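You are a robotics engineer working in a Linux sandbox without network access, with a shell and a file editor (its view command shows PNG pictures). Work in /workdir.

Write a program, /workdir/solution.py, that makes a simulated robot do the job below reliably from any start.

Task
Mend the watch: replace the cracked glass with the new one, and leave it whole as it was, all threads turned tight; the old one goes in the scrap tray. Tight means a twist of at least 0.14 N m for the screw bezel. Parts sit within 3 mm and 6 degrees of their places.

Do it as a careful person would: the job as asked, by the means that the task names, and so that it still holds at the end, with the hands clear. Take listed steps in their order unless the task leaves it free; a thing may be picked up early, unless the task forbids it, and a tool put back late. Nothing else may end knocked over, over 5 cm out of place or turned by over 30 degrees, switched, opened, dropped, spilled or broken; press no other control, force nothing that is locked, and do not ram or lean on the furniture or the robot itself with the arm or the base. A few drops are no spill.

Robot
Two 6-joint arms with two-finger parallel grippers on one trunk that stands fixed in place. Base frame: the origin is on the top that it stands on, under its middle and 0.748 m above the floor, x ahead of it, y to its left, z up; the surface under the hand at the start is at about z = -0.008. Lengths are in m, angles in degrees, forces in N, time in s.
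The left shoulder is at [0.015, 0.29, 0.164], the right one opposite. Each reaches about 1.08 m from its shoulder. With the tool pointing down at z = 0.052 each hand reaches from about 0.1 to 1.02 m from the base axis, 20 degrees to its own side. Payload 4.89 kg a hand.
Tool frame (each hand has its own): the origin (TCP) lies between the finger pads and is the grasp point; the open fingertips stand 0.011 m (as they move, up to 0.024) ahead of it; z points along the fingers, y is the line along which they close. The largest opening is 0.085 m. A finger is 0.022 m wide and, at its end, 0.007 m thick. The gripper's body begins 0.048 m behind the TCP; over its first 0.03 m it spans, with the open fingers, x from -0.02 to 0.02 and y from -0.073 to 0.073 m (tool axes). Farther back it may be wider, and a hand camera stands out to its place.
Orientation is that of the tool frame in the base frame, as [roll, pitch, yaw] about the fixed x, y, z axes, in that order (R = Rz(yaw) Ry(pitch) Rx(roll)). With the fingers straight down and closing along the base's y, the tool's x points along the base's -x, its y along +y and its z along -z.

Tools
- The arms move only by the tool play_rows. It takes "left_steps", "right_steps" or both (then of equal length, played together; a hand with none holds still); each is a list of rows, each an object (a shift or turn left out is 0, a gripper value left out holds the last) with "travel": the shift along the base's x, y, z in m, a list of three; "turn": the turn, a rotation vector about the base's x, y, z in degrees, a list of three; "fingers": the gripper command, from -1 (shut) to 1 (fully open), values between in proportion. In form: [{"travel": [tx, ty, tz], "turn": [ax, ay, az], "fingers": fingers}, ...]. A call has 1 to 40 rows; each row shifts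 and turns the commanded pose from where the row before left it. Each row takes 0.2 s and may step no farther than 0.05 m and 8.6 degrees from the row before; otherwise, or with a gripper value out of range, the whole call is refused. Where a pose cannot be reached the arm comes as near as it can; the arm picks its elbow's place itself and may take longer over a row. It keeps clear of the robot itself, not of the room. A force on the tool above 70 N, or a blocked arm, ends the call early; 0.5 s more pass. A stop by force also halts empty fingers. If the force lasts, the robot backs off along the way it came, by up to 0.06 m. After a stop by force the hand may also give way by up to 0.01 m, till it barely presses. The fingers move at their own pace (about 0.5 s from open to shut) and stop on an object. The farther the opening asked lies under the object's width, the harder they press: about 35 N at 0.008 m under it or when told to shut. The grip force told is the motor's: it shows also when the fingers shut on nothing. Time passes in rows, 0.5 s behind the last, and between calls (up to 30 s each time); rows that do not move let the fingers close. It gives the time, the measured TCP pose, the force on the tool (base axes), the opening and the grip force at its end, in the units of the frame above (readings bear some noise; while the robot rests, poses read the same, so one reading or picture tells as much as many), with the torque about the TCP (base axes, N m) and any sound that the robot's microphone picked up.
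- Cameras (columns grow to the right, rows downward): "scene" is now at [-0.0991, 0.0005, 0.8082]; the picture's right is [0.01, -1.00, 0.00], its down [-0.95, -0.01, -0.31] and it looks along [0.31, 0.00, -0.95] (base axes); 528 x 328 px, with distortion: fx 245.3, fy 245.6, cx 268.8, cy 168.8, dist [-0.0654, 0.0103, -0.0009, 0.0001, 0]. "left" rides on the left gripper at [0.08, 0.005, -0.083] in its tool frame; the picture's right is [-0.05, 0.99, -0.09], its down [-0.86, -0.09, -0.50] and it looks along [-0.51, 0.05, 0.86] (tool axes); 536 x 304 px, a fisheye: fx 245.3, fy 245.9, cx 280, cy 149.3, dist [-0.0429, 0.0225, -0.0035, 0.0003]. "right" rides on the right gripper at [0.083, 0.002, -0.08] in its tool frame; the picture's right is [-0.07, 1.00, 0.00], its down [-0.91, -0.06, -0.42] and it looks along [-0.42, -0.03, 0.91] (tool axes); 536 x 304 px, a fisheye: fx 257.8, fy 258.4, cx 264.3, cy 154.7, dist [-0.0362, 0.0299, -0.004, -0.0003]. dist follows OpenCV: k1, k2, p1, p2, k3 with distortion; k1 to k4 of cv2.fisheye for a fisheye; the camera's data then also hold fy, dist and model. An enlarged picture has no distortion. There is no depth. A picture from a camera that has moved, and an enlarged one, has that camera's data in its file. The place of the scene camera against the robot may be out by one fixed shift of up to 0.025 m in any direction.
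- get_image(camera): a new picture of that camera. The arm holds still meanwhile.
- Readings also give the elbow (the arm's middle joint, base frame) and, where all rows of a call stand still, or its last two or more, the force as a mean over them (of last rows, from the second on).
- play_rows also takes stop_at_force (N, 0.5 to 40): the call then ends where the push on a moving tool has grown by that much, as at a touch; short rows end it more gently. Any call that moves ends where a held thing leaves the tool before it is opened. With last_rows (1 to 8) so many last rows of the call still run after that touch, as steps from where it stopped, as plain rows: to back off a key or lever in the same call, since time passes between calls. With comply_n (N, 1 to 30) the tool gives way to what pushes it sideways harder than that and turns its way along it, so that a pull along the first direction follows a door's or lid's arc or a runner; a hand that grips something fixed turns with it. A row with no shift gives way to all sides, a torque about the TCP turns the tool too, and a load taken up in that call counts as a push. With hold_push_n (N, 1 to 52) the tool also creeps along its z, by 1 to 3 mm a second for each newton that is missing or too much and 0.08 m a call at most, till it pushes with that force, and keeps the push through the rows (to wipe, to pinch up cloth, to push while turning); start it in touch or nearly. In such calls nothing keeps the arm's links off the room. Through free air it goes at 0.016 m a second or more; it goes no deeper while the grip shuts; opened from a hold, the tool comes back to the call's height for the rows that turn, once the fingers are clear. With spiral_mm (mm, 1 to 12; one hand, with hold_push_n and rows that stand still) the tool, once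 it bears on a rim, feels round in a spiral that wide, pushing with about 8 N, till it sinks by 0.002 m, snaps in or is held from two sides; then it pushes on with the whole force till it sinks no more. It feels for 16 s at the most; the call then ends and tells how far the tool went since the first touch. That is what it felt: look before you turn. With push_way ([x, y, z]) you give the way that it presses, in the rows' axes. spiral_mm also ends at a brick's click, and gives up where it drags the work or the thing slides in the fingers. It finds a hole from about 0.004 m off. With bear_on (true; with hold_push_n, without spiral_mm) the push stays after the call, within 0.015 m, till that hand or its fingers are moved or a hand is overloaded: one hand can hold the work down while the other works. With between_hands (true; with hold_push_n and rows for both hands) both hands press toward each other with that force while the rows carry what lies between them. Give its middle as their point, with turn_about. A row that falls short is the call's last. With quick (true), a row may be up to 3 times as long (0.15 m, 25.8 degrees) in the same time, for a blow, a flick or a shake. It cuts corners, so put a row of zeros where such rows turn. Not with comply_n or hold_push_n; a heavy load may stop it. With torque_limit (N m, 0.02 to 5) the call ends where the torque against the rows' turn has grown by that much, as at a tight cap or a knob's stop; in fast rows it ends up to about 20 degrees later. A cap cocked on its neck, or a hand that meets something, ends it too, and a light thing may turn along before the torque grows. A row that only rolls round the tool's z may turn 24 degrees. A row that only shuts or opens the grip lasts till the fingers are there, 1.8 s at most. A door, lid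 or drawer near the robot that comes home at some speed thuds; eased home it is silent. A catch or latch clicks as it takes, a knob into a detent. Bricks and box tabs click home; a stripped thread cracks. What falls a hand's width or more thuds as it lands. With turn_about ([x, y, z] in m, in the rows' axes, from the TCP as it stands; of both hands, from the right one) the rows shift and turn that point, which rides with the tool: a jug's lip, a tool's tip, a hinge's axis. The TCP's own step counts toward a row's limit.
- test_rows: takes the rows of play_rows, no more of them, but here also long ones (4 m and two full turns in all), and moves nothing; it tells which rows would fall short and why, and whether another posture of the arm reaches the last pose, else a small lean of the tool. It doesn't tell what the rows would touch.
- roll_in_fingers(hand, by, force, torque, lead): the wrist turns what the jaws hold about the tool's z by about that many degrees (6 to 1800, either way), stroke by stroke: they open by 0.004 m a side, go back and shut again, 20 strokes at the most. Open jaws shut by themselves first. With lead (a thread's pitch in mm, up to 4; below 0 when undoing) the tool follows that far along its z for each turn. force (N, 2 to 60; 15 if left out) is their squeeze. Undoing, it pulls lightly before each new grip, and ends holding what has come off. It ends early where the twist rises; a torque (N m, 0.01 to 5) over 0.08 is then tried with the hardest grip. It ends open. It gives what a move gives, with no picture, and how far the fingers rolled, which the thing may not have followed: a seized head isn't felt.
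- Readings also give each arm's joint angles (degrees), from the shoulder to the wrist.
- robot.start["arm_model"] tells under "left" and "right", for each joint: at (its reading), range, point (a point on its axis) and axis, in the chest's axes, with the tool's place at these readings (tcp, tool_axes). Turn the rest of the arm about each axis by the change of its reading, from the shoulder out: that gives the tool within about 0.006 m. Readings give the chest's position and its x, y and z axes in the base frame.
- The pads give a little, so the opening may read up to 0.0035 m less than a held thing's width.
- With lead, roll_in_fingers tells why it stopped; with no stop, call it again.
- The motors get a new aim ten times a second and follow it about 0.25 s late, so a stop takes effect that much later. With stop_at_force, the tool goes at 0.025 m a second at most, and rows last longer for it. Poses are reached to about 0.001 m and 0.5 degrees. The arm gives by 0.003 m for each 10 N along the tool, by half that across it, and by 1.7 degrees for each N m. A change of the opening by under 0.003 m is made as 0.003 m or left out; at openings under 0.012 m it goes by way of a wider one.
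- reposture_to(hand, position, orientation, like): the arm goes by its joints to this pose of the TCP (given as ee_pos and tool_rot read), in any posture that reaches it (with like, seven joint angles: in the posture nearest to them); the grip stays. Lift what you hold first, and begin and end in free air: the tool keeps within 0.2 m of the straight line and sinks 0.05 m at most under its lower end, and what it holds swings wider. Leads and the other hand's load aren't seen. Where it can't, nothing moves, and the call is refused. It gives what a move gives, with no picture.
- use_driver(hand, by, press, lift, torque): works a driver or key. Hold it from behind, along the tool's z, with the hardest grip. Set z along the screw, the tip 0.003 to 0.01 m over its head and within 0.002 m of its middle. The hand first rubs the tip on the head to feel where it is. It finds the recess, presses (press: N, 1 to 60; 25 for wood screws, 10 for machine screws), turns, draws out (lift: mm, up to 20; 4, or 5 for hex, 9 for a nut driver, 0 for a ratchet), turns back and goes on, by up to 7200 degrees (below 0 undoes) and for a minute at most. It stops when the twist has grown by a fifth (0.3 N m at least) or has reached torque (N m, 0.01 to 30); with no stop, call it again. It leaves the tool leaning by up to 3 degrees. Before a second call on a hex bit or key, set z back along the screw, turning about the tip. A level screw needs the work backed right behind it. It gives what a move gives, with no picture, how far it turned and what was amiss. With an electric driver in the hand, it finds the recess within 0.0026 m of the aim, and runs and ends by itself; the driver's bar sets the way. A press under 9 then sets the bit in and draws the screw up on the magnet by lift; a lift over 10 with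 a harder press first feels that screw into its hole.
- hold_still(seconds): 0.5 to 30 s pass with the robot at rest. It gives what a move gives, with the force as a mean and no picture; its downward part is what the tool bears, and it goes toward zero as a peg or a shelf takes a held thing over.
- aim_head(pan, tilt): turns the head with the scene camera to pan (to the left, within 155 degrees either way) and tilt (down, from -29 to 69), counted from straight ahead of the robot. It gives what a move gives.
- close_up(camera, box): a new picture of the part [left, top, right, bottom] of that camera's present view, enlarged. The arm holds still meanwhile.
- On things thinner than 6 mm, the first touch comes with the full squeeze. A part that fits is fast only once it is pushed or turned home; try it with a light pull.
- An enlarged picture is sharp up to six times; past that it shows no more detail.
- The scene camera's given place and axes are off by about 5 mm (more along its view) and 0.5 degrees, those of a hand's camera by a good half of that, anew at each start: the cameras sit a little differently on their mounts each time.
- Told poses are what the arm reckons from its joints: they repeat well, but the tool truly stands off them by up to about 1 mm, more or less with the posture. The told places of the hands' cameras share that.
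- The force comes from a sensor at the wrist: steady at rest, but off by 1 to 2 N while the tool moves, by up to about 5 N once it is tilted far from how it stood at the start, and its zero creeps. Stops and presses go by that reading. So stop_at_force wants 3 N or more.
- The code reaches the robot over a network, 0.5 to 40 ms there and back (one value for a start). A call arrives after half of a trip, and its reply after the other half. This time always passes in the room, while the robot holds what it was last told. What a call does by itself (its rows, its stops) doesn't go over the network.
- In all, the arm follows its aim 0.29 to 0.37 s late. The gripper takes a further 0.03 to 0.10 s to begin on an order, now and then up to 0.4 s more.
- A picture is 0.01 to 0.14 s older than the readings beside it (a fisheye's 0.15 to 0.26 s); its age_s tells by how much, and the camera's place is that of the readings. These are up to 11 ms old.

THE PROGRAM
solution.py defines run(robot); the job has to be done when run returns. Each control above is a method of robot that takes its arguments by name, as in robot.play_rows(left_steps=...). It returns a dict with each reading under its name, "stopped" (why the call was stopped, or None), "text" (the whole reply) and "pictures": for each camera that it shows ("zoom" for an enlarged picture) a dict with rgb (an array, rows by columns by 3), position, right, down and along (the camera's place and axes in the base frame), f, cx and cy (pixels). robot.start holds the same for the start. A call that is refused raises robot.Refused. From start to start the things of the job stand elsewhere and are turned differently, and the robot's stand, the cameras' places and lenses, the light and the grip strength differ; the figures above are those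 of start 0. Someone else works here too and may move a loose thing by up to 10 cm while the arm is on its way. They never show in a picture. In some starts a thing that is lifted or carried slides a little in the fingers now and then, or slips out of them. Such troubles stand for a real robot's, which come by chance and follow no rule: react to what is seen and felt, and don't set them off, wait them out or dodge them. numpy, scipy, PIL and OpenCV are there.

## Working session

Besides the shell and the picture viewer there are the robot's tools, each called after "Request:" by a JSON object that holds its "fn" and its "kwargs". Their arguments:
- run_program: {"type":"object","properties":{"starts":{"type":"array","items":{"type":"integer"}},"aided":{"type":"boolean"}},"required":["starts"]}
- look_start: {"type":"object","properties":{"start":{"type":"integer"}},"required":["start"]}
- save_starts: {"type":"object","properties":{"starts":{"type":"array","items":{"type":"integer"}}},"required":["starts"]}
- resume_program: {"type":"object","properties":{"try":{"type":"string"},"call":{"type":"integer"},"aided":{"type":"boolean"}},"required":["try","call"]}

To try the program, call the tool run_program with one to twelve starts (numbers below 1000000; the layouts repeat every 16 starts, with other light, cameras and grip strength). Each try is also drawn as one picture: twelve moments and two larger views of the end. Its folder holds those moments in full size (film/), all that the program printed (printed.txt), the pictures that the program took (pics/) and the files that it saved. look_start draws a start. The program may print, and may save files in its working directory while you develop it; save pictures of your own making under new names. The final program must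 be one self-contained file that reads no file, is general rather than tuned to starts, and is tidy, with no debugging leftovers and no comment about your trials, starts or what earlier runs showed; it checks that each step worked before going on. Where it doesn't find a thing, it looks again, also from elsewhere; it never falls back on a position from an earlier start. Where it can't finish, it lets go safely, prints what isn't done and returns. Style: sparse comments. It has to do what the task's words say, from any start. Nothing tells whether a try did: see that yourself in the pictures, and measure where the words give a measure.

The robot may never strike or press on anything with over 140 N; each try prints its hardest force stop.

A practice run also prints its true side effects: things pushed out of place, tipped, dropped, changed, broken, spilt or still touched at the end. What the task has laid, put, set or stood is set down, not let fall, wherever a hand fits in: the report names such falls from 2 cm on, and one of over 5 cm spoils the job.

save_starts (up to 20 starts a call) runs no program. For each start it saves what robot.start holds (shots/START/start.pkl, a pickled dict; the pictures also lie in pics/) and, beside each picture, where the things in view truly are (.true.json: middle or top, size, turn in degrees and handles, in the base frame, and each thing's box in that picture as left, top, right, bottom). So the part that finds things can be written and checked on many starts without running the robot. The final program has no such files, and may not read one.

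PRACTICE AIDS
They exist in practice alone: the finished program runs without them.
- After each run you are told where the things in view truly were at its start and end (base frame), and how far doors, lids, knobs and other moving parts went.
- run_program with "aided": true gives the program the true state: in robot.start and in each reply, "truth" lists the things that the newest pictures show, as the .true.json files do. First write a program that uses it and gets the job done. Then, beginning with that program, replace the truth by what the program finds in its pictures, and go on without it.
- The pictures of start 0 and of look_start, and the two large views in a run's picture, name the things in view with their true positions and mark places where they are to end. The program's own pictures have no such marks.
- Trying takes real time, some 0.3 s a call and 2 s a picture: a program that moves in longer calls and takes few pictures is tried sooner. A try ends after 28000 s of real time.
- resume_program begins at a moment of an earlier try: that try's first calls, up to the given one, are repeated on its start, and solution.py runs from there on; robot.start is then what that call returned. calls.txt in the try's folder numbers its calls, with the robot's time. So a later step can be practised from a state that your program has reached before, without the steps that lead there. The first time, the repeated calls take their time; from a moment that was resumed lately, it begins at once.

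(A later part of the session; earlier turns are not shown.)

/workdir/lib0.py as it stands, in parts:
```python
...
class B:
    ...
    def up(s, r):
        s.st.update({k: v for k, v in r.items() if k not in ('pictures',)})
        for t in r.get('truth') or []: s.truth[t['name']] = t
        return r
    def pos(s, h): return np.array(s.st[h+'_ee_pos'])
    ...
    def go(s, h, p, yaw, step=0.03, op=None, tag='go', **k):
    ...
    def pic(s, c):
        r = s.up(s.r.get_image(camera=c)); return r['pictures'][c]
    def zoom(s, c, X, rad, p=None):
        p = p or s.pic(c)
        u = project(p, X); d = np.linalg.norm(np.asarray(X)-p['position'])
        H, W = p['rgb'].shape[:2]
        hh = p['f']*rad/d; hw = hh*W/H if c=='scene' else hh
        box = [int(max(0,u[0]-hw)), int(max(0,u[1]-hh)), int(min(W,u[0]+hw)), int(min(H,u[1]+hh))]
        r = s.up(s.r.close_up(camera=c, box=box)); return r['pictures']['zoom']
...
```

View /workdir/pics/a.png

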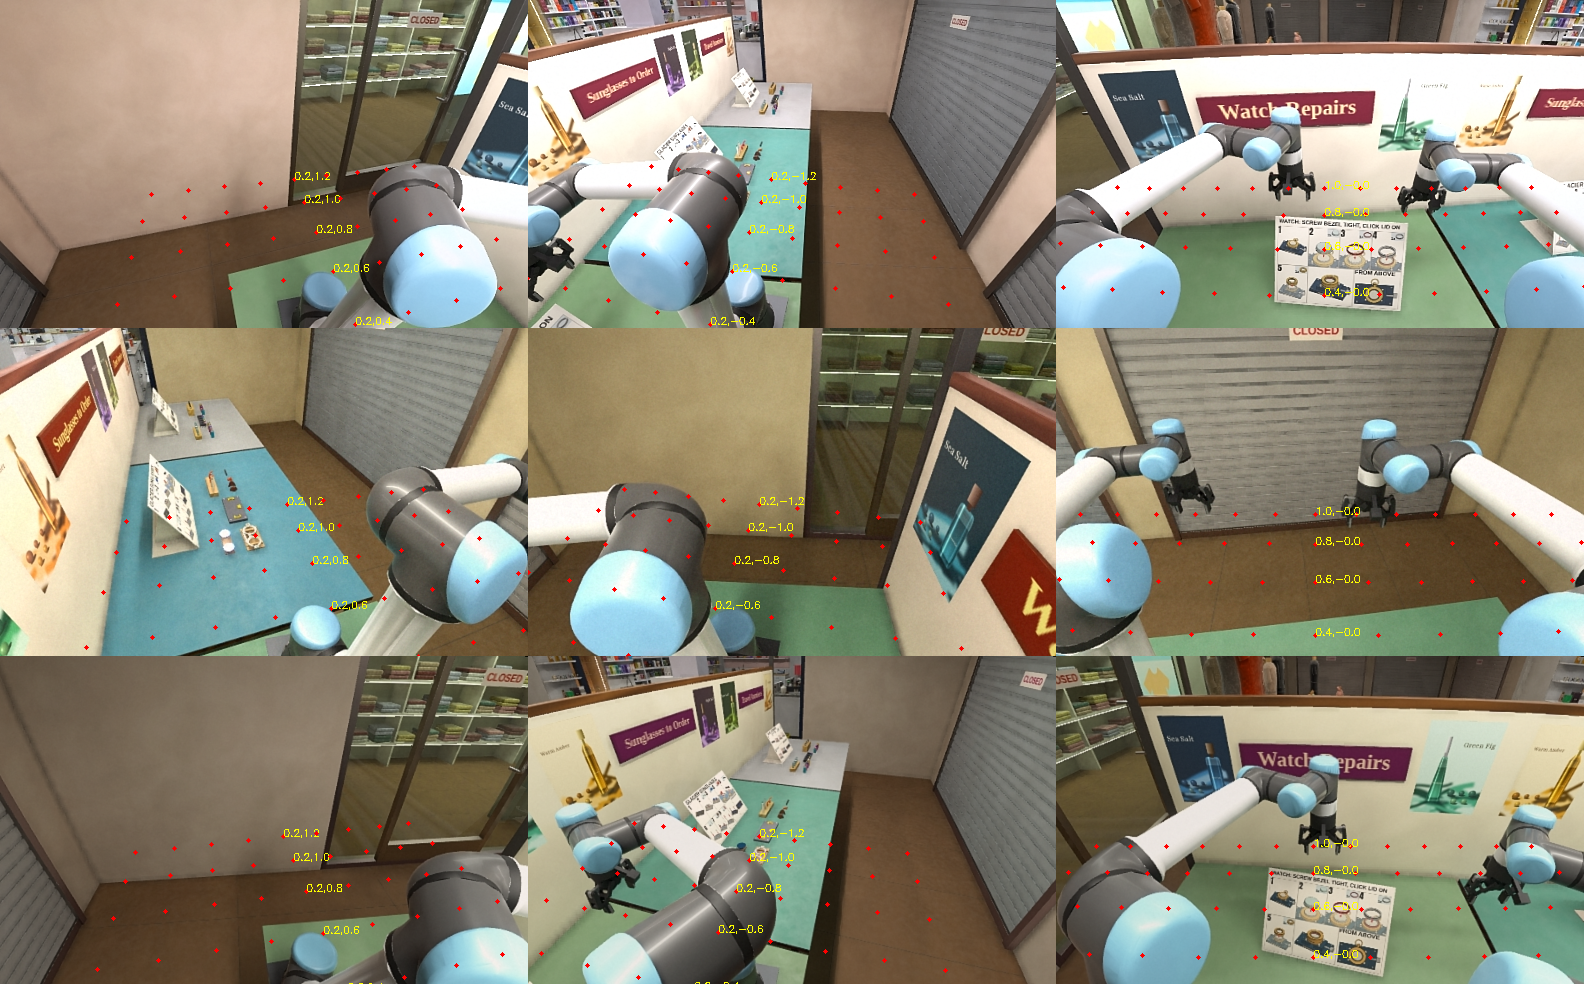

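```bash
cd /workdir; cat lib0.py > solution.py; cat >> solution.py <<'EOF'
def run(robot):
    b=B(robot); b.quiet=True; log=[]
    def keep(tag,p,h=None):
        q=dict(p); q['rgb']=cv2.imencode('.png',p['rgb'])[1]
        log.append(dict(tag=tag,pic=q,truth=dict(b.truth),hand=h,pos=h and b.pos(h),rot=h and b.st[h+'_tool_rot'],op=h and b.st[h+'_opening']))
    def still(): b.up(robot.hold_still(seconds=0.5))
    for h,sg in (('left',1),('right',-1)):
        b.go(h,[*b.pos(h)[:2],0.38],sg*180,step=0.05)
    for h,sg in (('left',1),('right',-1)):
        b.go(h,[0.35,sg*0.82,0.38],sg*170,step=0.05)
    b.up(robot.aim_head(pan=0,tilt=69)); still()
    p=b.pic('scene'); keep('scene',p)
    keep('scenez',b.zoom('scene',[0.15,0,0],0.22,p))
    W=np.array(b.truth['watch lid']['centre']); G=np.array(b.truth['new glass']['centre']); zt=b.truth['new glass']['foot_top_z'][0]
    h,sg=('left',1) if W[1]>0 else ('right',-1)
    b.go(h,[0.45,sg*0.35,0.38],sg*100,step=0.05)
    b.go(h,[0.22,0,0.38],0,step=0.05)
    b.go(h,[0.22,0,0.28],0); still(); keep('survey',b.pic(h),h)
    for k,(d,yaw) in enumerate((([0.02,0,0.10],0),([0,0,0.05],0),([0.0,0,0.06],90),([0.03,0,0.08],170))):
        b.go(h,W+d,sg*yaw); still(); p=b.pic(h); keep('lidz%d'%k,b.zoom(h,W,0.045,p),h)
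        if k==0: keep('lidf',p,h)
        print(np.round(b.pos(h)-W-d,4))
    b.go(h,[0.18,0,0.12],0)
    b.go(h,[max(G[0],0.12),G[1],0.12],0)
    b.go(h,[*G[:2],zt+0.10],0); still(); p=b.pic(h); keep('glassf',p,h); keep('glassw',b.zoom(h,G,0.085,p),h);keep('glassz',b.zoom(h,G,0.04,p),h)
    print(np.round(b.pos(h)-G,4))
    pickle.dump(log,open('log.pkl','wb'))
EOF
```

```text
(no output)
```

Request:
{"fn": "run_program", "kwargs": {"starts": [96,97,98,99,100,101,102,103,104,105,106,107], "aided": true}}

```text
start 96: the program ran to its end; ended at 44 s after 36 calls; force stops 0; side effects: none; picture: runs/021_start96/film.png
truly, at the start (base frame, m): new glass middle [0.167, 0.01, -0.003], turned -59.0 degrees; watch lid middle [0.097, 0.059, 0.033], turned -84.0 degrees; scrap tray top [0.119, -0.2, -0.005], turned -163.0 degrees; leaflet middle [0.437, -0.044, 0.126], turned -95.0 degrees
truly, at the end (base frame, m): new glass middle [0.167, 0.01, -0.003], turned -59.0 degrees; sealing ring middle [0.097, 0.059, 0.031], turned -84.0 degrees; watch lid middle [0.097, 0.059, 0.033], turned -84.0 degrees; cracked glass middle [0.097, 0.059, 0.032], turned -84.0 degrees; scrap tray top [0.119, -0.2, -0.005], turned -163.0 degrees; scrap tray middle [0.119, -0.2, 0.0], turned -163.0 degrees; leaflet middle [0.437, -0.044, 0.126], turned -95.0 degrees; white frame middle [0.3, -0.97, 0.012], turned -84.0 degrees; lens rest middle [0.408, -0.959, 0.002], turned -84.0 degrees; frame rest middle [0.298, -0.971, -0.001], turned -84.0 degrees
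[ 0.0004  0.0002 -0.0005]
[-0.0003 -0.0002 -0.0002]
[-0.0006 -0.0004  0.0004]
[ 0.0005 -0.0002  0.0007]
[-0.0003  0.001   0.0946]

start 97: the program ran to its end; ended at 42 s after 36 calls; force stops 0; side effects: none; picture: runs/021_start97/film.png
truly, at the start (base frame, m): new glass middle [0.066, 0.176, 0.004], turned -165.0 degrees; watch lid middle [0.106, 0.076, 0.041], turned -89.0 degrees; cracked glass middle [0.106, 0.076, 0.039], turned -89.0 degrees; scrap tray top [0.12, -0.207, 0.002], turned -96.0 degrees; leaflet middle [0.365, -0.05, 0.129], turned -86.0 degrees
truly, at the end (base frame, m): new glass middle [0.066, 0.176, 0.004], turned -165.0 degrees; sealing ring middle [0.106, 0.076, 0.038], turned -89.0 degrees; watch lid middle [0.106, 0.076, 0.041], turned -89.0 degrees; cracked glass middle [0.106, 0.076, 0.039], turned -89.0 degrees; scrap tray top [0.12, -0.207, 0.002], turned -96.0 degrees; leaflet middle [0.365, -0.05, 0.129], turned -86.0 degrees; scrap tray middle [0.12, -0.207, 0.007], turned -96.0 degrees; lens rest middle [0.333, -0.964, 0.007], turned -89.0 degrees; white frame middle [0.225, -0.967, 0.02], turned -89.0 degrees; frame rest middle [0.223, -0.967, 0.006], turned -89.0 degrees
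[ 0.     -0.0005 -0.0003]
[0.0003 0.0006 0.0002]
[ 0.     -0.0011 -0.0003]
[ 0.0001  0.0004 -0.0004]
[0.0004 0.     0.0946]

start 98: the program ran to its end; ended at 44 s after 36 calls; force stops 0; side effects: none; picture: runs/021_start98/film.png
truly, at the start (base frame, m): new glass middle [0.11, -0.012, 0.005], turned 168.0 degrees; sealing ring middle [0.164, 0.111, 0.038], turned -88.0 degrees; watch lid middle [0.164, 0.111, 0.04], turned -88.0 degrees; cracked glass middle [0.164, 0.111, 0.039], turned -88.0 degrees; scrap tray top [0.184, -0.187, 0.003], turned -105.0 degrees; leaflet middle [0.432, 0.18, 0.138], turned -105.0 degrees
truly, at the end (base frame, m): new glass middle [0.11, -0.012, 0.005], turned 168.0 degrees; sealing ring middle [0.164, 0.111, 0.038], turned -88.0 degrees; watch lid middle [0.164, 0.111, 0.04], turned -88.0 degrees; cracked glass middle [0.164, 0.111, 0.039], turned -88.0 degrees; scrap tray top [0.184, -0.187, 0.003], turned -105.0 degrees; scrap tray middle [0.184, -0.187, 0.009], turned -105.0 degrees; leaflet middle [0.432, 0.18, 0.138], turned -105.0 degrees; white frame middle [0.296, -0.929, 0.019], turned -88.0 degrees; lens rest middle [0.404, -0.926, 0.009], turned -88.0 degrees; frame rest middle [0.294, -0.93, 0.006], turned -88.0 degrees
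[ 0.0001 -0.0001  0.0004]
[-0.0004  0.0008  0.0002]
[-0.0005 -0.0008 -0.0001]
[ 0.      0.0002 -0.0006]
[-0.0002  0.0007  0.094 ]

start 99: the program ran to its end; ended at 41 s after 36 calls; force stops 0; side effects: none; picture: runs/021_start99/film.png
truly, at the start (base frame, m): new glass middle [0.274, -0.037, -0.004], turned 148.0 degrees; sealing ring middle [0.165, 0.156, 0.029], turned -88.0 degrees; watch lid middle [0.165, 0.156, 0.031], turned -88.0 degrees; cracked glass middle [0.165, 0.156, 0.03], turned -88.0 degrees; scrap tray top [0.191, -0.131, -0.006], turned -82.0 degrees; leaflet middle [0.524, 0.114, 0.133], turned -73.0 degrees
truly, at the end (base frame, m): new glass middle [0.274, -0.037, -0.004], turned 148.0 degrees; sealing ring middle [0.165, 0.156, 0.029], turned -88.0 degrees; watch lid middle [0.165, 0.156, 0.031], turned -88.0 degrees; cracked glass middle [0.165, 0.156, 0.03], turned -88.0 degrees; scrap tray top [0.191, -0.131, -0.006], turned -82.0 degrees; scrap tray middle [0.191, -0.131, -0.001], turned -82.0 degrees; leaflet middle [0.524, 0.114, 0.133], turned -73.0 degrees; white frame middle [0.3, -0.885, 0.011], turned -88.0 degrees; lens rest middle [0.408, -0.881, 0.0], turned -88.0 degrees; frame rest middle [0.298, -0.885, -0.002], turned -88.0 degrees
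[-0.0002 -0.0004 -0.0004]
[-0.0002  0.0004  0.0004]
[-0.0002 -0.0004 -0.0001]
[ 0.0002  0.     -0.0004]
[-0.0003  0.001   0.0943]

start 100: the program ran to its end; ended at 43 s after 36 calls; force stops 0; side effects: none; picture: runs/021_start100/film.png
truly, at the start (base frame, m): new glass middle [0.21, 0.168, -0.001], turned -158.0 degrees; sealing ring middle [0.191, 0.055, 0.035], turned -95.0 degrees; watch lid middle [0.191, 0.055, 0.038], turned -95.0 degrees; cracked glass middle [0.191, 0.055, 0.037], turned -95.0 degrees; scrap tray top [0.167, -0.139, -0.003], turned 146.0 degrees; leaflet middle [0.452, -0.083, 0.136], turned -81.0 degrees
truly, at the end (base frame, m): new glass middle [0.21, 0.168, -0.001], turned -158.0 degrees; sealing ring middle [0.191, 0.055, 0.035], turned -95.0 degrees; watch lid middle [0.191, 0.055, 0.038], turned -95.0 degrees; cracked glass middle [0.191, 0.055, 0.037], turned -95.0 degrees; scrap tray top [0.167, -0.139, -0.003], turned 146.0 degrees; scrap tray middle [0.167, -0.139, 0.002], turned 146.0 degrees; leaflet middle [0.452, -0.083, 0.136], turned -81.0 degrees; lens rest middle [0.298, -1.005, 0.002], turned -95.0 degrees; white frame middle [0.19, -0.995, 0.013], turned -95.0 degrees
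[-0.     -0.0004  0.0005]
[ 0.0005  0.0002 -0.0004]
[ 0.0003  0.0004 -0.0001]
[ 0.0002  0.0002 -0.0001]
[0.0002 0.0009 0.0946]

start 101: the program ran to its end; ended at 42 s after 36 calls; force stops 0; side effects: none; picture: runs/021_start101/film.png
truly, at the start (base frame, m): new glass middle [0.267, 0.049, -0.001], turned 111.0 degrees; watch lid middle [0.163, 0.142, 0.034], turned -84.0 degrees; cracked glass middle [0.163, 0.142, 0.033], turned -84.0 degrees; scrap tray top [0.216, -0.125, -0.002], turned -84.0 degrees; leaflet middle [0.437, 0.209, 0.135], turned -80.0 degrees
truly, at the end (base frame, m): new glass middle [0.267, 0.049, -0.001], turned 111.0 degrees; watch lid middle [0.163, 0.142, 0.034], turned -84.0 degrees; cracked glass middle [0.163, 0.142, 0.033], turned -84.0 degrees; scrap tray top [0.216, -0.125, -0.002], turned -84.0 degrees; scrap tray middle [0.216, -0.125, 0.002], turned -84.0 degrees; leaflet middle [0.437, 0.209, 0.135], turned -80.0 degrees; white frame middle [0.363, -0.887, 0.015], turned -84.0 degrees; frame rest middle [0.361, -0.887, 0.002], turned -84.0 degrees; lens rest middle [0.471, -0.877, 0.004], turned -84.0 degrees
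[-0.0006  0.0001 -0.0002]
[0.0001 0.0001 0.0003]
[ 0.0004  0.0002 -0.0006]
[-0.0001  0.0001  0.0011]
[0.0009 0.     0.0953]

start 102: the program ran to its end; ended at 41 s after 36 calls; force stops 0; side effects: none; picture: runs/021_start102/film.png
truly, at the start (base frame, m): new glass middle [0.165, 0.071, 0.006], turned -9.0 degrees; sealing ring middle [0.094, 0.115, 0.04], turned -97.0 degrees; watch lid middle [0.094, 0.115, 0.042], turned -97.0 degrees; cracked glass middle [0.094, 0.115, 0.041], turned -97.0 degrees; scrap tray top [0.115, -0.11, 0.004], turned 30.0 degrees; leaflet middle [0.38, 0.096, 0.136], turned -108.0 degrees
truly, at the end (base frame, m): new glass middle [0.165, 0.071, 0.006], turned -9.0 degrees; sealing ring middle [0.094, 0.115, 0.04], turned -97.0 degrees; watch lid middle [0.094, 0.115, 0.042], turned -97.0 degrees; cracked glass middle [0.094, 0.115, 0.041], turned -97.0 degrees; scrap tray top [0.115, -0.11, 0.004], turned 30.0 degrees; leaflet middle [0.38, 0.096, 0.136], turned -108.0 degrees; scrap tray middle [0.115, -0.11, 0.009], turned 30.0 degrees; lens rest middle [0.179, -0.946, 0.009], turned -97.0 degrees
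[-0.0001  0.     -0.    ]
[-0.0004 -0.0001  0.0005]
[-0.0002  0.     -0.0003]
[-0.0003  0.0003 -0.0009]
[-0.0002  0.0001  0.0944]

start 103: the program ran to its end; ended at 41 s after 36 calls; force stops 0; side effects: none; picture: runs/021_start103/film.png
truly, at the start (base frame, m): new glass middle [0.193, -0.049, -0.004], turned 57.0 degrees; sealing ring middle [0.191, 0.141, 0.031], turned -95.0 degrees; watch lid middle [0.191, 0.141, 0.034], turned -95.0 degrees; cracked glass middle [0.191, 0.141, 0.032], turned -95.0 degrees; scrap tray top [0.187, -0.146, -0.006], turned -89.0 degrees; leaflet middle [0.435, 0.088, 0.117], turned -85.0 degrees
truly, at the end (base frame, m): 
[-0.0006 -0.0001 -0.0001]
[-0.0001  0.0002  0.0002]
[ 0.0006  0.0007 -0.0007]
[-0.0008 -0.0011  0.0003]
[0.0001 0.0004 0.0946]

start 104: the program ran to its end; ended at 43 s after 36 calls; force stops 0; side effects: none; picture: runs/021_start104/film.png
truly, at the start (base frame, m): new glass middle [0.137, 0.003, -0.001], turned 32.0 degrees; watch lid middle [0.136, 0.148, 0.038], turned -84.0 degrees; cracked glass middle [0.136, 0.148, 0.037], turned -84.0 degrees; scrap tray top [0.178, -0.148, -0.002], turned -93.0 degrees; leaflet middle [0.416, 0.049, 0.116], turned -69.0 degrees
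truly, at the end (base frame, m): new glass middle [0.137, 0.003, -0.001], turned 32.0 degrees; sealing ring middle [0.136, 0.148, 0.035], turned -84.0 degrees; watch lid middle [0.136, 0.148, 0.038], turned -84.0 degrees; cracked glass middle [0.136, 0.148, 0.037], turned -84.0 degrees; scrap tray top [0.178, -0.148, -0.002], turned -93.0 degrees; scrap tray middle [0.178, -0.148, 0.003], turned -93.0 degrees; leaflet middle [0.416, 0.049, 0.116], turned -69.0 degrees; white frame middle [0.35, -0.879, 0.015], turned -84.0 degrees; frame rest middle [0.348, -0.879, 0.001], turned -84.0 degrees; lens rest middle [0.458, -0.867, 0.003], turned -84.0 degrees
[ 0.0011 -0.0006  0.0002]
[-0.0007  0.0003  0.0004]
[ 0.0006  0.0001 -0.0009]
[0.0009 0.0006 0.0004]
[-0.0009  0.0002  0.0945]

start 105: the program ran to its end; ended at 43 s after 36 calls; force stops 0; side effects: none; picture: runs/021_start105/film.png
truly, at the start (base frame, m): new glass middle [0.284, -0.009, -0.004], turned -99.0 degrees; sealing ring middle [0.196, 0.131, 0.031], turned -97.0 degrees; watch lid middle [0.196, 0.131, 0.034], turned -97.0 degrees; cracked glass middle [0.196, 0.131, 0.033], turned -97.0 degrees; scrap tray top [0.17, -0.138, -0.006], turned -92.0 degrees; leaflet middle [0.551, -0.034, 0.134], turned -90.0 degrees
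truly, at the end (base frame, m): new glass middle [0.284, -0.009, -0.004], turned -99.0 degrees; sealing ring middle [0.196, 0.131, 0.031], turned -97.0 degrees; watch lid middle [0.196, 0.131, 0.034], turned -97.0 degrees; cracked glass middle [0.196, 0.131, 0.033], turned -97.0 degrees; scrap tray top [0.17, -0.138, -0.006], turned -92.0 degrees; scrap tray middle [0.17, -0.138, -0.001], turned -92.0 degrees; leaflet middle [0.551, -0.034, 0.134], turned -90.0 degrees; lens rest middle [0.28, -0.931, 0.0], turned -97.0 degrees; white frame middle [0.173, -0.918, 0.011], turned -97.0 degrees; frame rest middle [0.171, -0.918, -0.002], turned -97.0 degrees
[ 0.0005 -0.0004 -0.0002]
[ 0.     -0.0002  0.0005]
[-0.0002  0.      0.0001]
[-0.0005  0.     -0.0004]
[-0.0003  0.0003  0.0942]

start 106: the program ran to its end; ended at 42 s after 36 calls; force stops 0; side effects: none; picture: runs/021_start106/film.png
truly, at the start (base frame, m): new glass middle [0.194, 0.026, 0.0], turned 10.0 degrees; sealing ring middle [0.154, 0.125, 0.035], turned -92.0 degrees; watch lid middle [0.154, 0.125, 0.037], turned -92.0 degrees; cracked glass middle [0.154, 0.125, 0.036], turned -92.0 degrees; scrap tray top [0.12, -0.18, -0.001], turned -109.0 degrees; leaflet middle [0.481, 0.082, 0.135], turned -88.0 degrees
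truly, at the end (base frame, m): new glass middle [0.194, 0.026, 0.0], turned 10.0 degrees; sealing ring middle [0.154, 0.125, 0.035], turned -92.0 degrees; watch lid middle [0.154, 0.125, 0.037], turned -92.0 degrees; cracked glass middle [0.154, 0.125, 0.036], turned -92.0 degrees; scrap tray top [0.12, -0.18, -0.001], turned -109.0 degrees; scrap tray middle [0.12, -0.18, 0.004], turned -109.0 degrees; leaflet middle [0.481, 0.082, 0.135], turned -88.0 degrees; lens rest middle [0.324, -0.926, 0.004], turned -92.0 degrees; white frame middle [0.216, -0.922, 0.015], turned -92.0 degrees; frame rest middle [0.214, -0.922, 0.002], turned -92.0 degrees
[0.0001 0.0003 0.0001]
[-0.0002  0.0002  0.0001]
[ 0.0002  0.0001 -0.0004]
[-0.0004  0.0001  0.0002]
[-0.0009  0.      0.0939]

start 107: the program ran to its end; ended at 44 s after 36 calls; force stops 0; side effects: none; picture: runs/021_start107/film.png
truly, at the start (base frame, m): new glass middle [0.257, 0.044, 0.004], turned 126.0 degrees; sealing ring middle [0.204, -0.07, 0.036], turned 97.0 degrees; watch lid middle [0.204, -0.07, 0.038], turned 97.0 degrees; cracked glass middle [0.204, -0.07, 0.037], turned 97.0 degrees; scrap tray top [0.163, 0.232, 0.002], turned 91.0 degrees
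truly, at the end (base frame, m): new glass middle [0.257, 0.044, 0.004], turned 126.0 degrees; sealing ring middle [0.204, -0.07, 0.036], turned 97.0 degrees; watch lid middle [0.204, -0.07, 0.038], turned 97.0 degrees; cracked glass middle [0.204, -0.07, 0.037], turned 97.0 degrees; scrap tray top [0.163, 0.232, 0.002], turned 91.0 degrees; scrap tray middle [0.163, 0.232, 0.008], turned 91.0 degrees; leaflet middle [-0.171, -0.037, 0.129], turned 95.0 degrees
[-0.0006  0.0003  0.0001]
[-0.0002 -0.0001 -0.0003]
[ 0.     -0.0003  0.0005]
[-0.0001 -0.0006 -0.0009]
[-0.0004 -0.0001  0.0947]
```

```bash
cd /workdir; cat > dl.py <<'EOF'
import pickle,glob,cv2,numpy as np,re
def load(pat,tag=None):
    for f in sorted(glob.glob('/workdir/runs/'+pat+'/log.pkl'),key=lambda s:[int(x) for x in re.findall(r'\d+',s)]):
        for i,e in enumerate(pickle.load(open(f,'rb'))):
            if tag is None or re.fullmatch(tag,e['tag']):
                e['pic']['rgb']=cv2.imdecode(e['pic']['rgb'],1); e['run']=f.split('/')[-2]; e['i']=i; yield e
def sheet(ims,cols,out='/workdir/pics/a.png',sc=1.0,labels=None):
    ims=[cv2.cvtColor(i,cv2.COLOR_GRAY2RGB) if i.ndim==2 else i for i in ims]
    ims=[cv2.resize(i,None,fx=sc,fy=sc,interpolation=cv2.INTER_AREA) for i in ims]
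    H=max(i.shape[0] for i in ims);W=max(i.shape[1] for i in ims)
    m=np.zeros((H*((len(ims)+cols-1)//cols),W*cols,3),np.uint8)
    for j,i in enumerate(ims):
        if labels: cv2.putText(i,str(labels[j]),(2,12),0,0.42,(0,0,0),3); cv2.putText(i,str(labels[j]),(2,12),0,0.42,(255,255,0),1)
        m[j//cols*H:j//cols*H+i.shape[0],j%cols*W:j%cols*W+i.shape[1]]=i
    cv2.imwrite(out,m[...,::-1])
EOF
python3 -c "
from dl import *
sheet([e['pic']['rgb'] for e in load('021_*','survey')],3,sc=0.9)
sheet([e['pic']['rgb'] for e in load('021_*','glassw|lidz1')],6,'pics/b.png',sc=0.48)
"
```

```text
(no output)
```

View /workdir/pics/a.png

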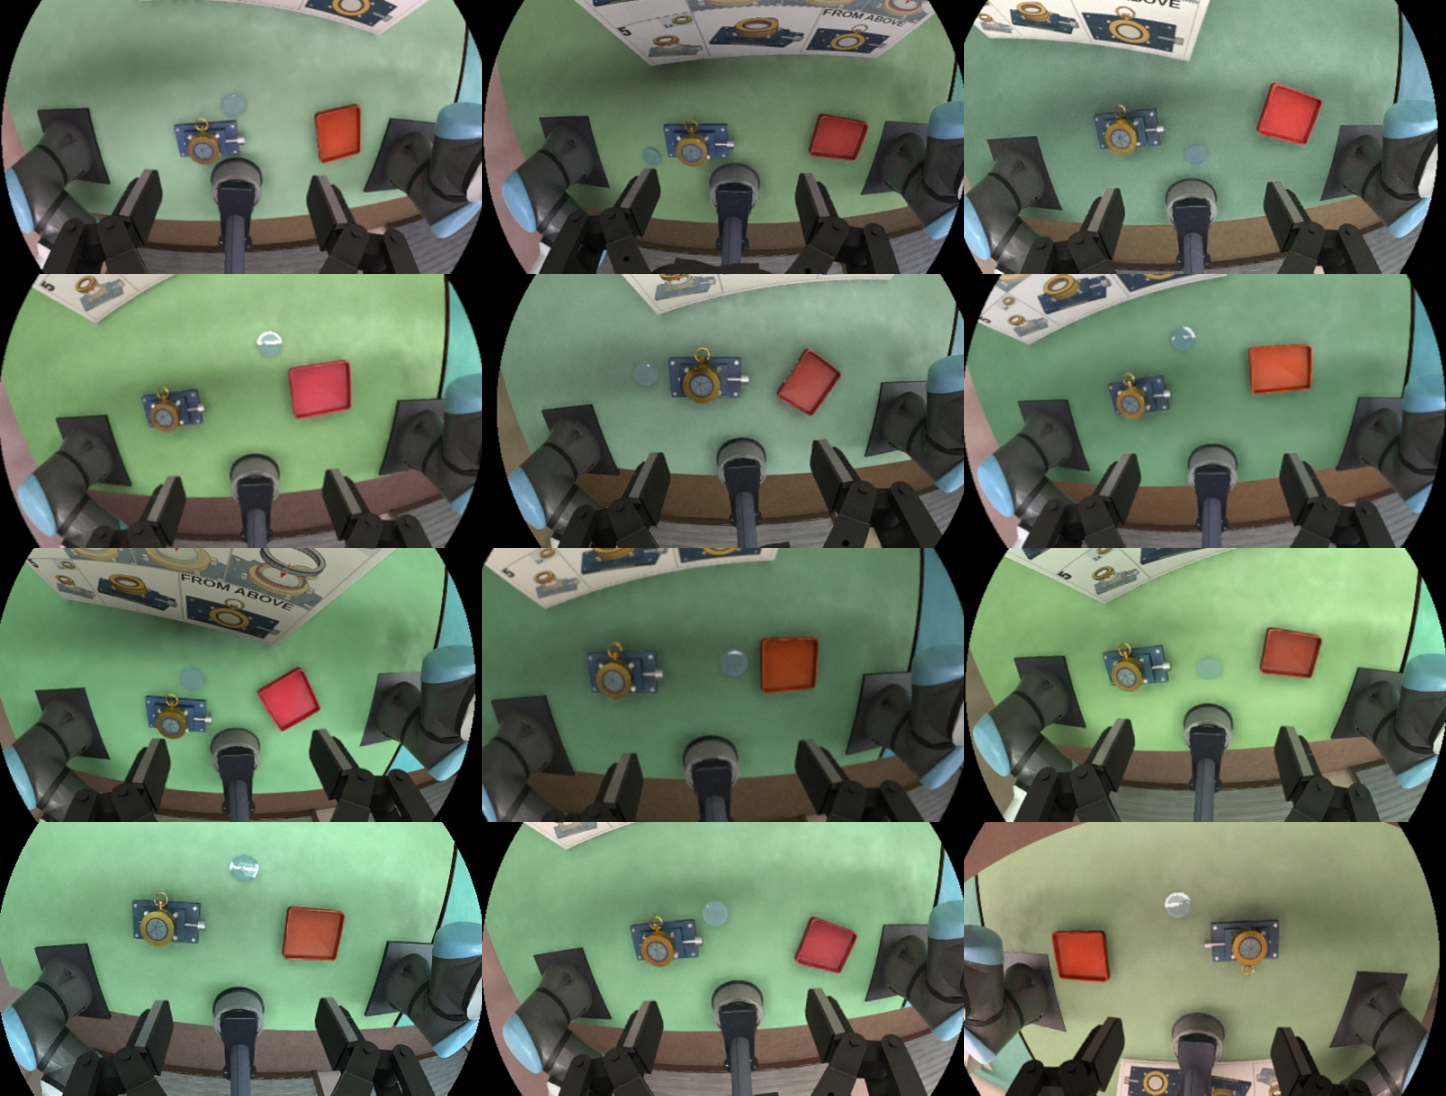

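View /workdir/pics/b.png

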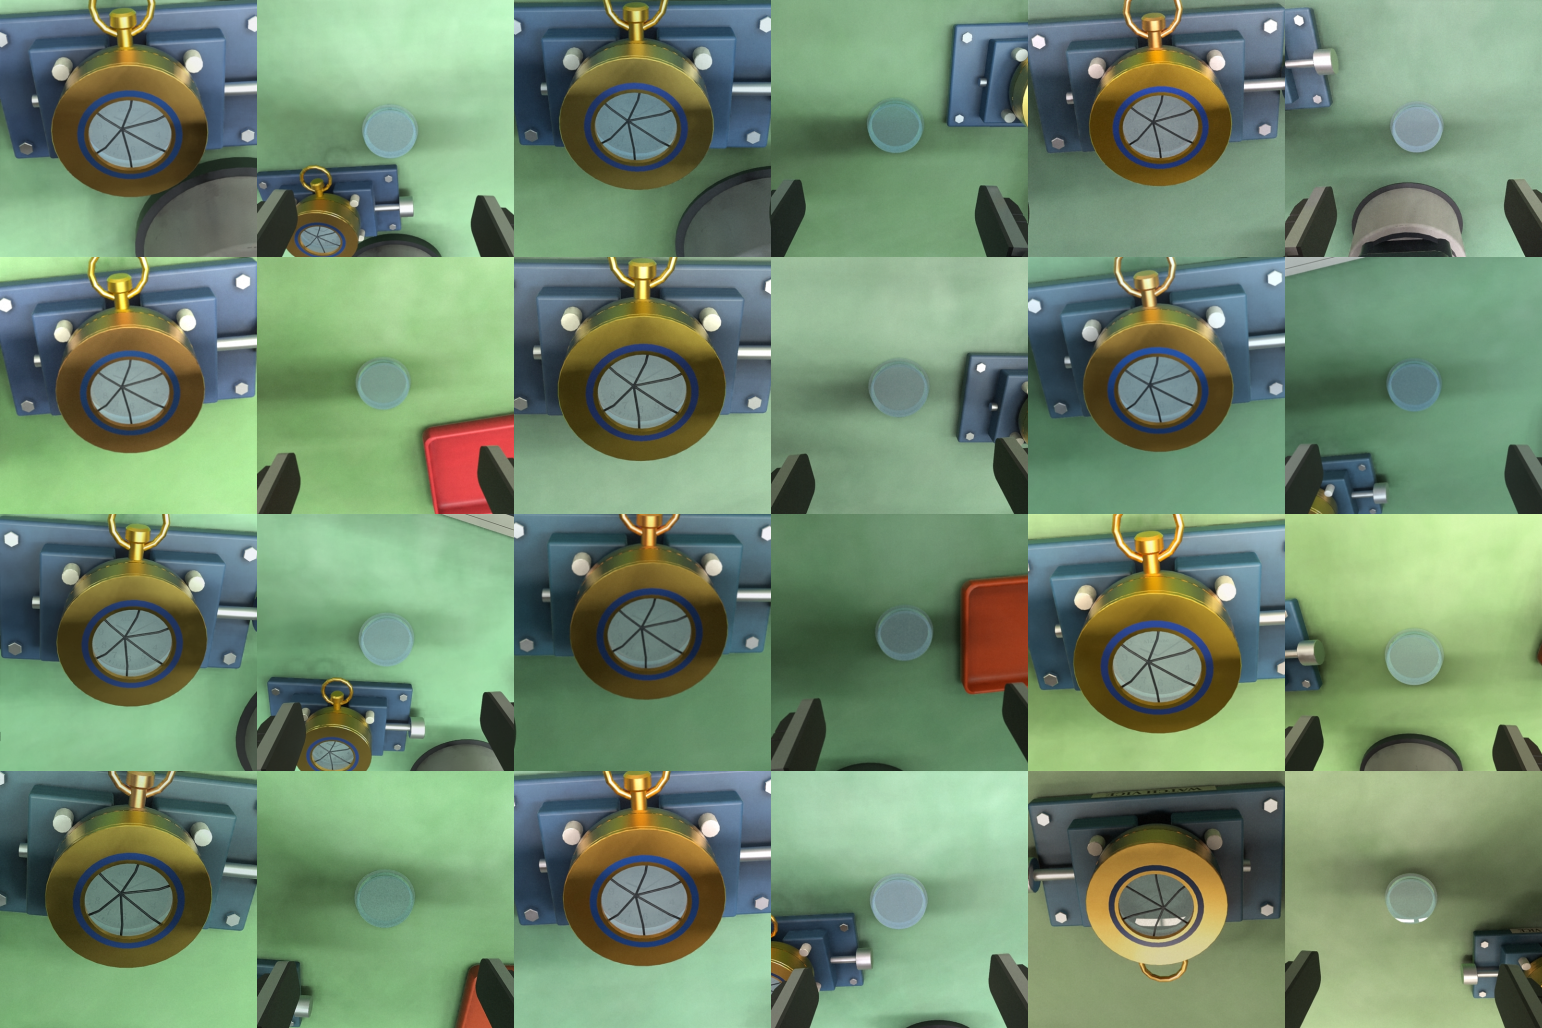

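```bash
cd /workdir && ls && cat lib0.py && cat dl.py && cat solution.py | sed -n '/^def run/,$p' && ls runs | tail -15 && nproc && python -c "import cv2,scipy,numpy;print(cv2.__version__,scipy.__version__,numpy.__version__)"
```

```text
dl.py
lib0.py
mont.py
pics
reachplot.py
room.py
runs
shots
solution.py
start0
import numpy as np, cv2, time, pickle
from scipy.spatial.transform import Rotation as Rot

def down(yaw, lean=0.0):
    """fingers down; yaw = bearing of the tool's x (camera side)"""
    return Rot.from_euler('z', yaw, degrees=True) * Rot.from_euler('x', 180, degrees=True) * Rot.from_euler('y', lean, degrees=True)

def project(p, X):
    X = np.asarray(X, float) - p['position']
    x, y, z = X @ p['right'], X @ p['down'], X @ p['along']
    m = p.get('model')
    if m == 'fisheye':
        r = np.hypot(x, y) + 1e-12
        t = np.arctan2(r, z); k = p['dist']
        td = t * (1 + k[0]*t**2 + k[1]*t**4 + k[2]*t**6 + k[3]*t**8)
        a, b = x / r * td, y / r * td
    else:
        a, b = x / z, y / z
        if m:
            k = p['dist']; r2 = a*a + b*b
            g = 1 + k[0]*r2 + k[1]*r2**2 + k[4]*r2**3
            a, b = a*g + 2*k[2]*a*b + k[3]*(r2+2*a*a), b*g + k[2]*(r2+2*b*b) + 2*k[3]*a*b
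    return np.stack([p['f']*a + p['cx'], p.get('fy', p['f'])*b + p['cy']], -1)

class B:
    def __init__(s, robot):
        s.r = robot; s.st = dict(robot.start); s.truth = {}; s.cams = {}; s.mount={}
        s.up(robot.start)
    def up(s, r):
        s.st.update({k: v for k, v in r.items() if k not in ('pictures',)})
        for t in r.get('truth') or []: s.truth[t['name']] = t
        return r
    def pos(s, h): return np.array(s.st[h+'_ee_pos'])
    def rot(s, h): return Rot.from_euler('xyz', s.st[h+'_tool_rot'], degrees=True)
    quiet=False
    def show(s, h, tag, r):
        if s.quiet: return
        known=('clock','left_','right_','chest','head')
        extra=[l for l in r['text'].split('\n') if not l.startswith(known) and 'joints allow' not in l]
        print(tag, r.get('clock'), s.st[h+'_ee_pos'], s.st[h+'_tool_rot'], 'F', s.st[h+'_force'], r.get(h+'_mean force',''), 'T', s.st[h+'_ft_torque'], 'op', s.st[h+'_opening'], s.st[h+'_finger_force'], str(r['stopped'])[:30], [e[:400] for e in extra if e!=r['stopped'] or 'as much as was asked' not in e])
    def play(s, h, rows, tag='', **k):
        r = s.up(s.r.play_rows(**{h+'_steps': rows}, **k)); s.show(h, tag, r); return r
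    def rows(s, d, w=(0,0,0), step=0.03, turn=8.0, op=None):
        d = np.asarray(d, float); w = np.asarray(w, float)
        n = int(max(1, np.ceil(np.linalg.norm(d)/step), np.ceil(np.linalg.norm(w)/turn)))
        rows = [dict(travel=(d/n).tolist(), turn=(w/n).tolist()) for _ in range(n)]
        if op is not None: rows[0]['fingers'] = float(np.clip(op/0.0425-1, -1, 1))
        return rows
    def move(s, h, p, R=None, step=0.03, op=None, tag='move', **k):
        w = (0,0,0) if R is None else (R*s.rot(h).inv()).as_rotvec(degrees=True)
        rows = s.rows(np.asarray(p)-s.pos(h), w, step, op=op)
        for i in range(0, len(rows), 40):
            r = s.play(h, rows[i:i+40], tag, **k)
            if r['stopped']: break
        return r
    def yaw(s, h):
        j = s.st[h+'_joint angles']
        est = 180 + (j[6]-j[0]) if h=='left' else -180 - (j[6]-j[0])
        y = s.st[h+'_tool_rot'][2]
        return y + 360*round((est-y)/360)
    def go(s, h, p, yaw, step=0.03, op=None, tag='go', **k):
        y0 = s.yaw(h); d = np.asarray(p)-s.pos(h)
        n = int(max(1, np.ceil(np.linalg.norm(d)/step), np.ceil(abs(yaw-y0)/8)))
        err = (s.rot(h)*down(y0).inv()).as_rotvec()
        Rs = [Rot.from_rotvec(err*(1-i/n))*down(y0+(yaw-y0)*i/n) for i in range(n+1)]
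        rows = [dict(travel=(d/n).tolist(), turn=(Rs[i+1]*Rs[i].inv()).as_rotvec(degrees=True).tolist()) for i in range(n)]
        if op is not None: rows[0]['fingers'] = float(np.clip(op/0.0425-1, -1, 1))
        for i in range(0, len(rows), 40):
            r = s.play(h, rows[i:i+40], tag, **k)
            if r['stopped']: break
        return r
    def rel(s, h, d, step=0.03, tag='rel', **k):
        return s.play(h, s.rows(d, step=step), tag, **k)
    def grip(s, h, op):
        return s.play(h, [dict(fingers=float(np.clip(op/0.0425-1, -1, 1)))], 'grip %.4f' % op)
    def pic(s, c):
        r = s.up(s.r.get_image(camera=c)); return r['pictures'][c]
    def zoom(s, c, X, rad, p=None):
        p = p or s.pic(c)
        u = project(p, X); d = np.linalg.norm(np.asarray(X)-p['position'])
        H, W = p['rgb'].shape[:2]
        hh = p['f']*rad/d; hw = hh*W/H if c=='scene' else hh
        box = [int(max(0,u[0]-hw)), int(max(0,u[1]-hh)), int(min(W,u[0]+hw)), int(min(H,u[1]+hh))]
        r = s.up(s.r.close_up(camera=c, box=box)); return r['pictures']['zoom']
    def tr(s):
        for n,t in s.truth.items():
            if n not in ('leaflet',): print('   ', n, t.get('centre',t.get('top')), t['size'], t['yaw'], t.get('tilt'), t.get('foot_top_z'))

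def tip(op): return 0.011 + np.sqrt(0.0567**2-(op/2-0.0055)**2)-0.043
import pickle,glob,cv2,numpy as np,re
def load(pat,tag=None):
    for f in sorted(glob.glob('/workdir/runs/'+pat+'/log.pkl'),key=lambda s:[int(x) for x in re.findall(r'\d+',s)]):
        for i,e in enumerate(pickle.load(open(f,'rb'))):
            if tag is None or re.fullmatch(tag,e['tag']):
                e['pic']['rgb']=cv2.imdecode(e['pic']['rgb'],1); e['run']=f.split('/')[-2]; e['i']=i; yield e
def sheet(ims,cols,out='/workdir/pics/a.png',sc=1.0,labels=None):
    ims=[cv2.cvtColor(i,cv2.COLOR_GRAY2RGB) if i.ndim==2 else i for i in ims]
    ims=[cv2.resize(i,None,fx=sc,fy=sc,interpolation=cv2.INTER_AREA) for i in ims]
    H=max(i.shape[0] for i in ims);W=max(i.shape[1] for i in ims)
    m=np.zeros((H*((len(ims)+cols-1)//cols),W*cols,3),np.uint8)
    for j,i in enumerate(ims):
        if labels: cv2.putText(i,str(labels[j]),(2,12),0,0.42,(0,0,0),3); cv2.putText(i,str(labels[j]),(2,12),0,0.42,(255,255,0),1)
        m[j//cols*H:j//cols*H+i.shape[0],j%cols*W:j%cols*W+i.shape[1]]=i
    cv2.imwrite(out,m[...,::-1])
def run(robot):
    b=B(robot); b.quiet=True; log=[]
    def keep(tag,p,h=None):
        q=dict(p); q['rgb']=cv2.imencode('.png',p['rgb'])[1]
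        log.append(dict(tag=tag,pic=q,truth=dict(b.truth),hand=h,pos=h and b.pos(h),rot=h and b.st[h+'_tool_rot'],op=h and b.st[h+'_opening']))
    def still(): b.up(robot.hold_still(seconds=0.5))
    for h,sg in (('left',1),('right',-1)):
        b.go(h,[*b.pos(h)[:2],0.38],sg*180,step=0.05)
    for h,sg in (('left',1),('right',-1)):
        b.go(h,[0.35,sg*0.82,0.38],sg*170,step=0.05)
    b.up(robot.aim_head(pan=0,tilt=69)); still()
    p=b.pic('scene'); keep('scene',p)
    keep('scenez',b.zoom('scene',[0.15,0,0],0.22,p))
    W=np.array(b.truth['watch lid']['centre']); G=np.array(b.truth['new glass']['centre']); zt=b.truth['new glass']['foot_top_z'][0]
    h,sg=('left',1) if W[1]>0 else ('right',-1)
    b.go(h,[0.45,sg*0.35,0.38],sg*100,step=0.05)
    b.go(h,[0.22,0,0.38],0,step=0.05)
    b.go(h,[0.22,0,0.28],0); still(); keep('survey',b.pic(h),h)
    for k,(d,yaw) in enumerate((([0.02,0,0.10],0),([0,0,0.05],0),([0.0,0,0.06],90),([0.03,0,0.08],170))):
        b.go(h,W+d,sg*yaw); still(); p=b.pic(h); keep('lidz%d'%k,b.zoom(h,W,0.045,p),h)
        if k==0: keep('lidf',p,h)
        print(np.round(b.pos(h)-W-d,4))
    b.go(h,[0.18,0,0.12],0)
    b.go(h,[max(G[0],0.12),G[1],0.12],0)
    b.go(h,[*G[:2],zt+0.10],0); still(); p=b.pic(h); keep('glassf',p,h); keep('glassw',b.zoom(h,G,0.085,p),h);keep('glassz',b.zoom(h,G,0.04,p),h)
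    print(np.round(b.pos(h)-G,4))
    pickle.dump(log,open('log.pkl','wb'))
020_start0
020_start11
020_start13
021_start100
021_start101
021_start102
021_start103
021_start104
021_start105
021_start106
021_start107
021_start96
021_start97
021_start98
021_start99
2
4.12.0 1.16.1 2.3.5
```

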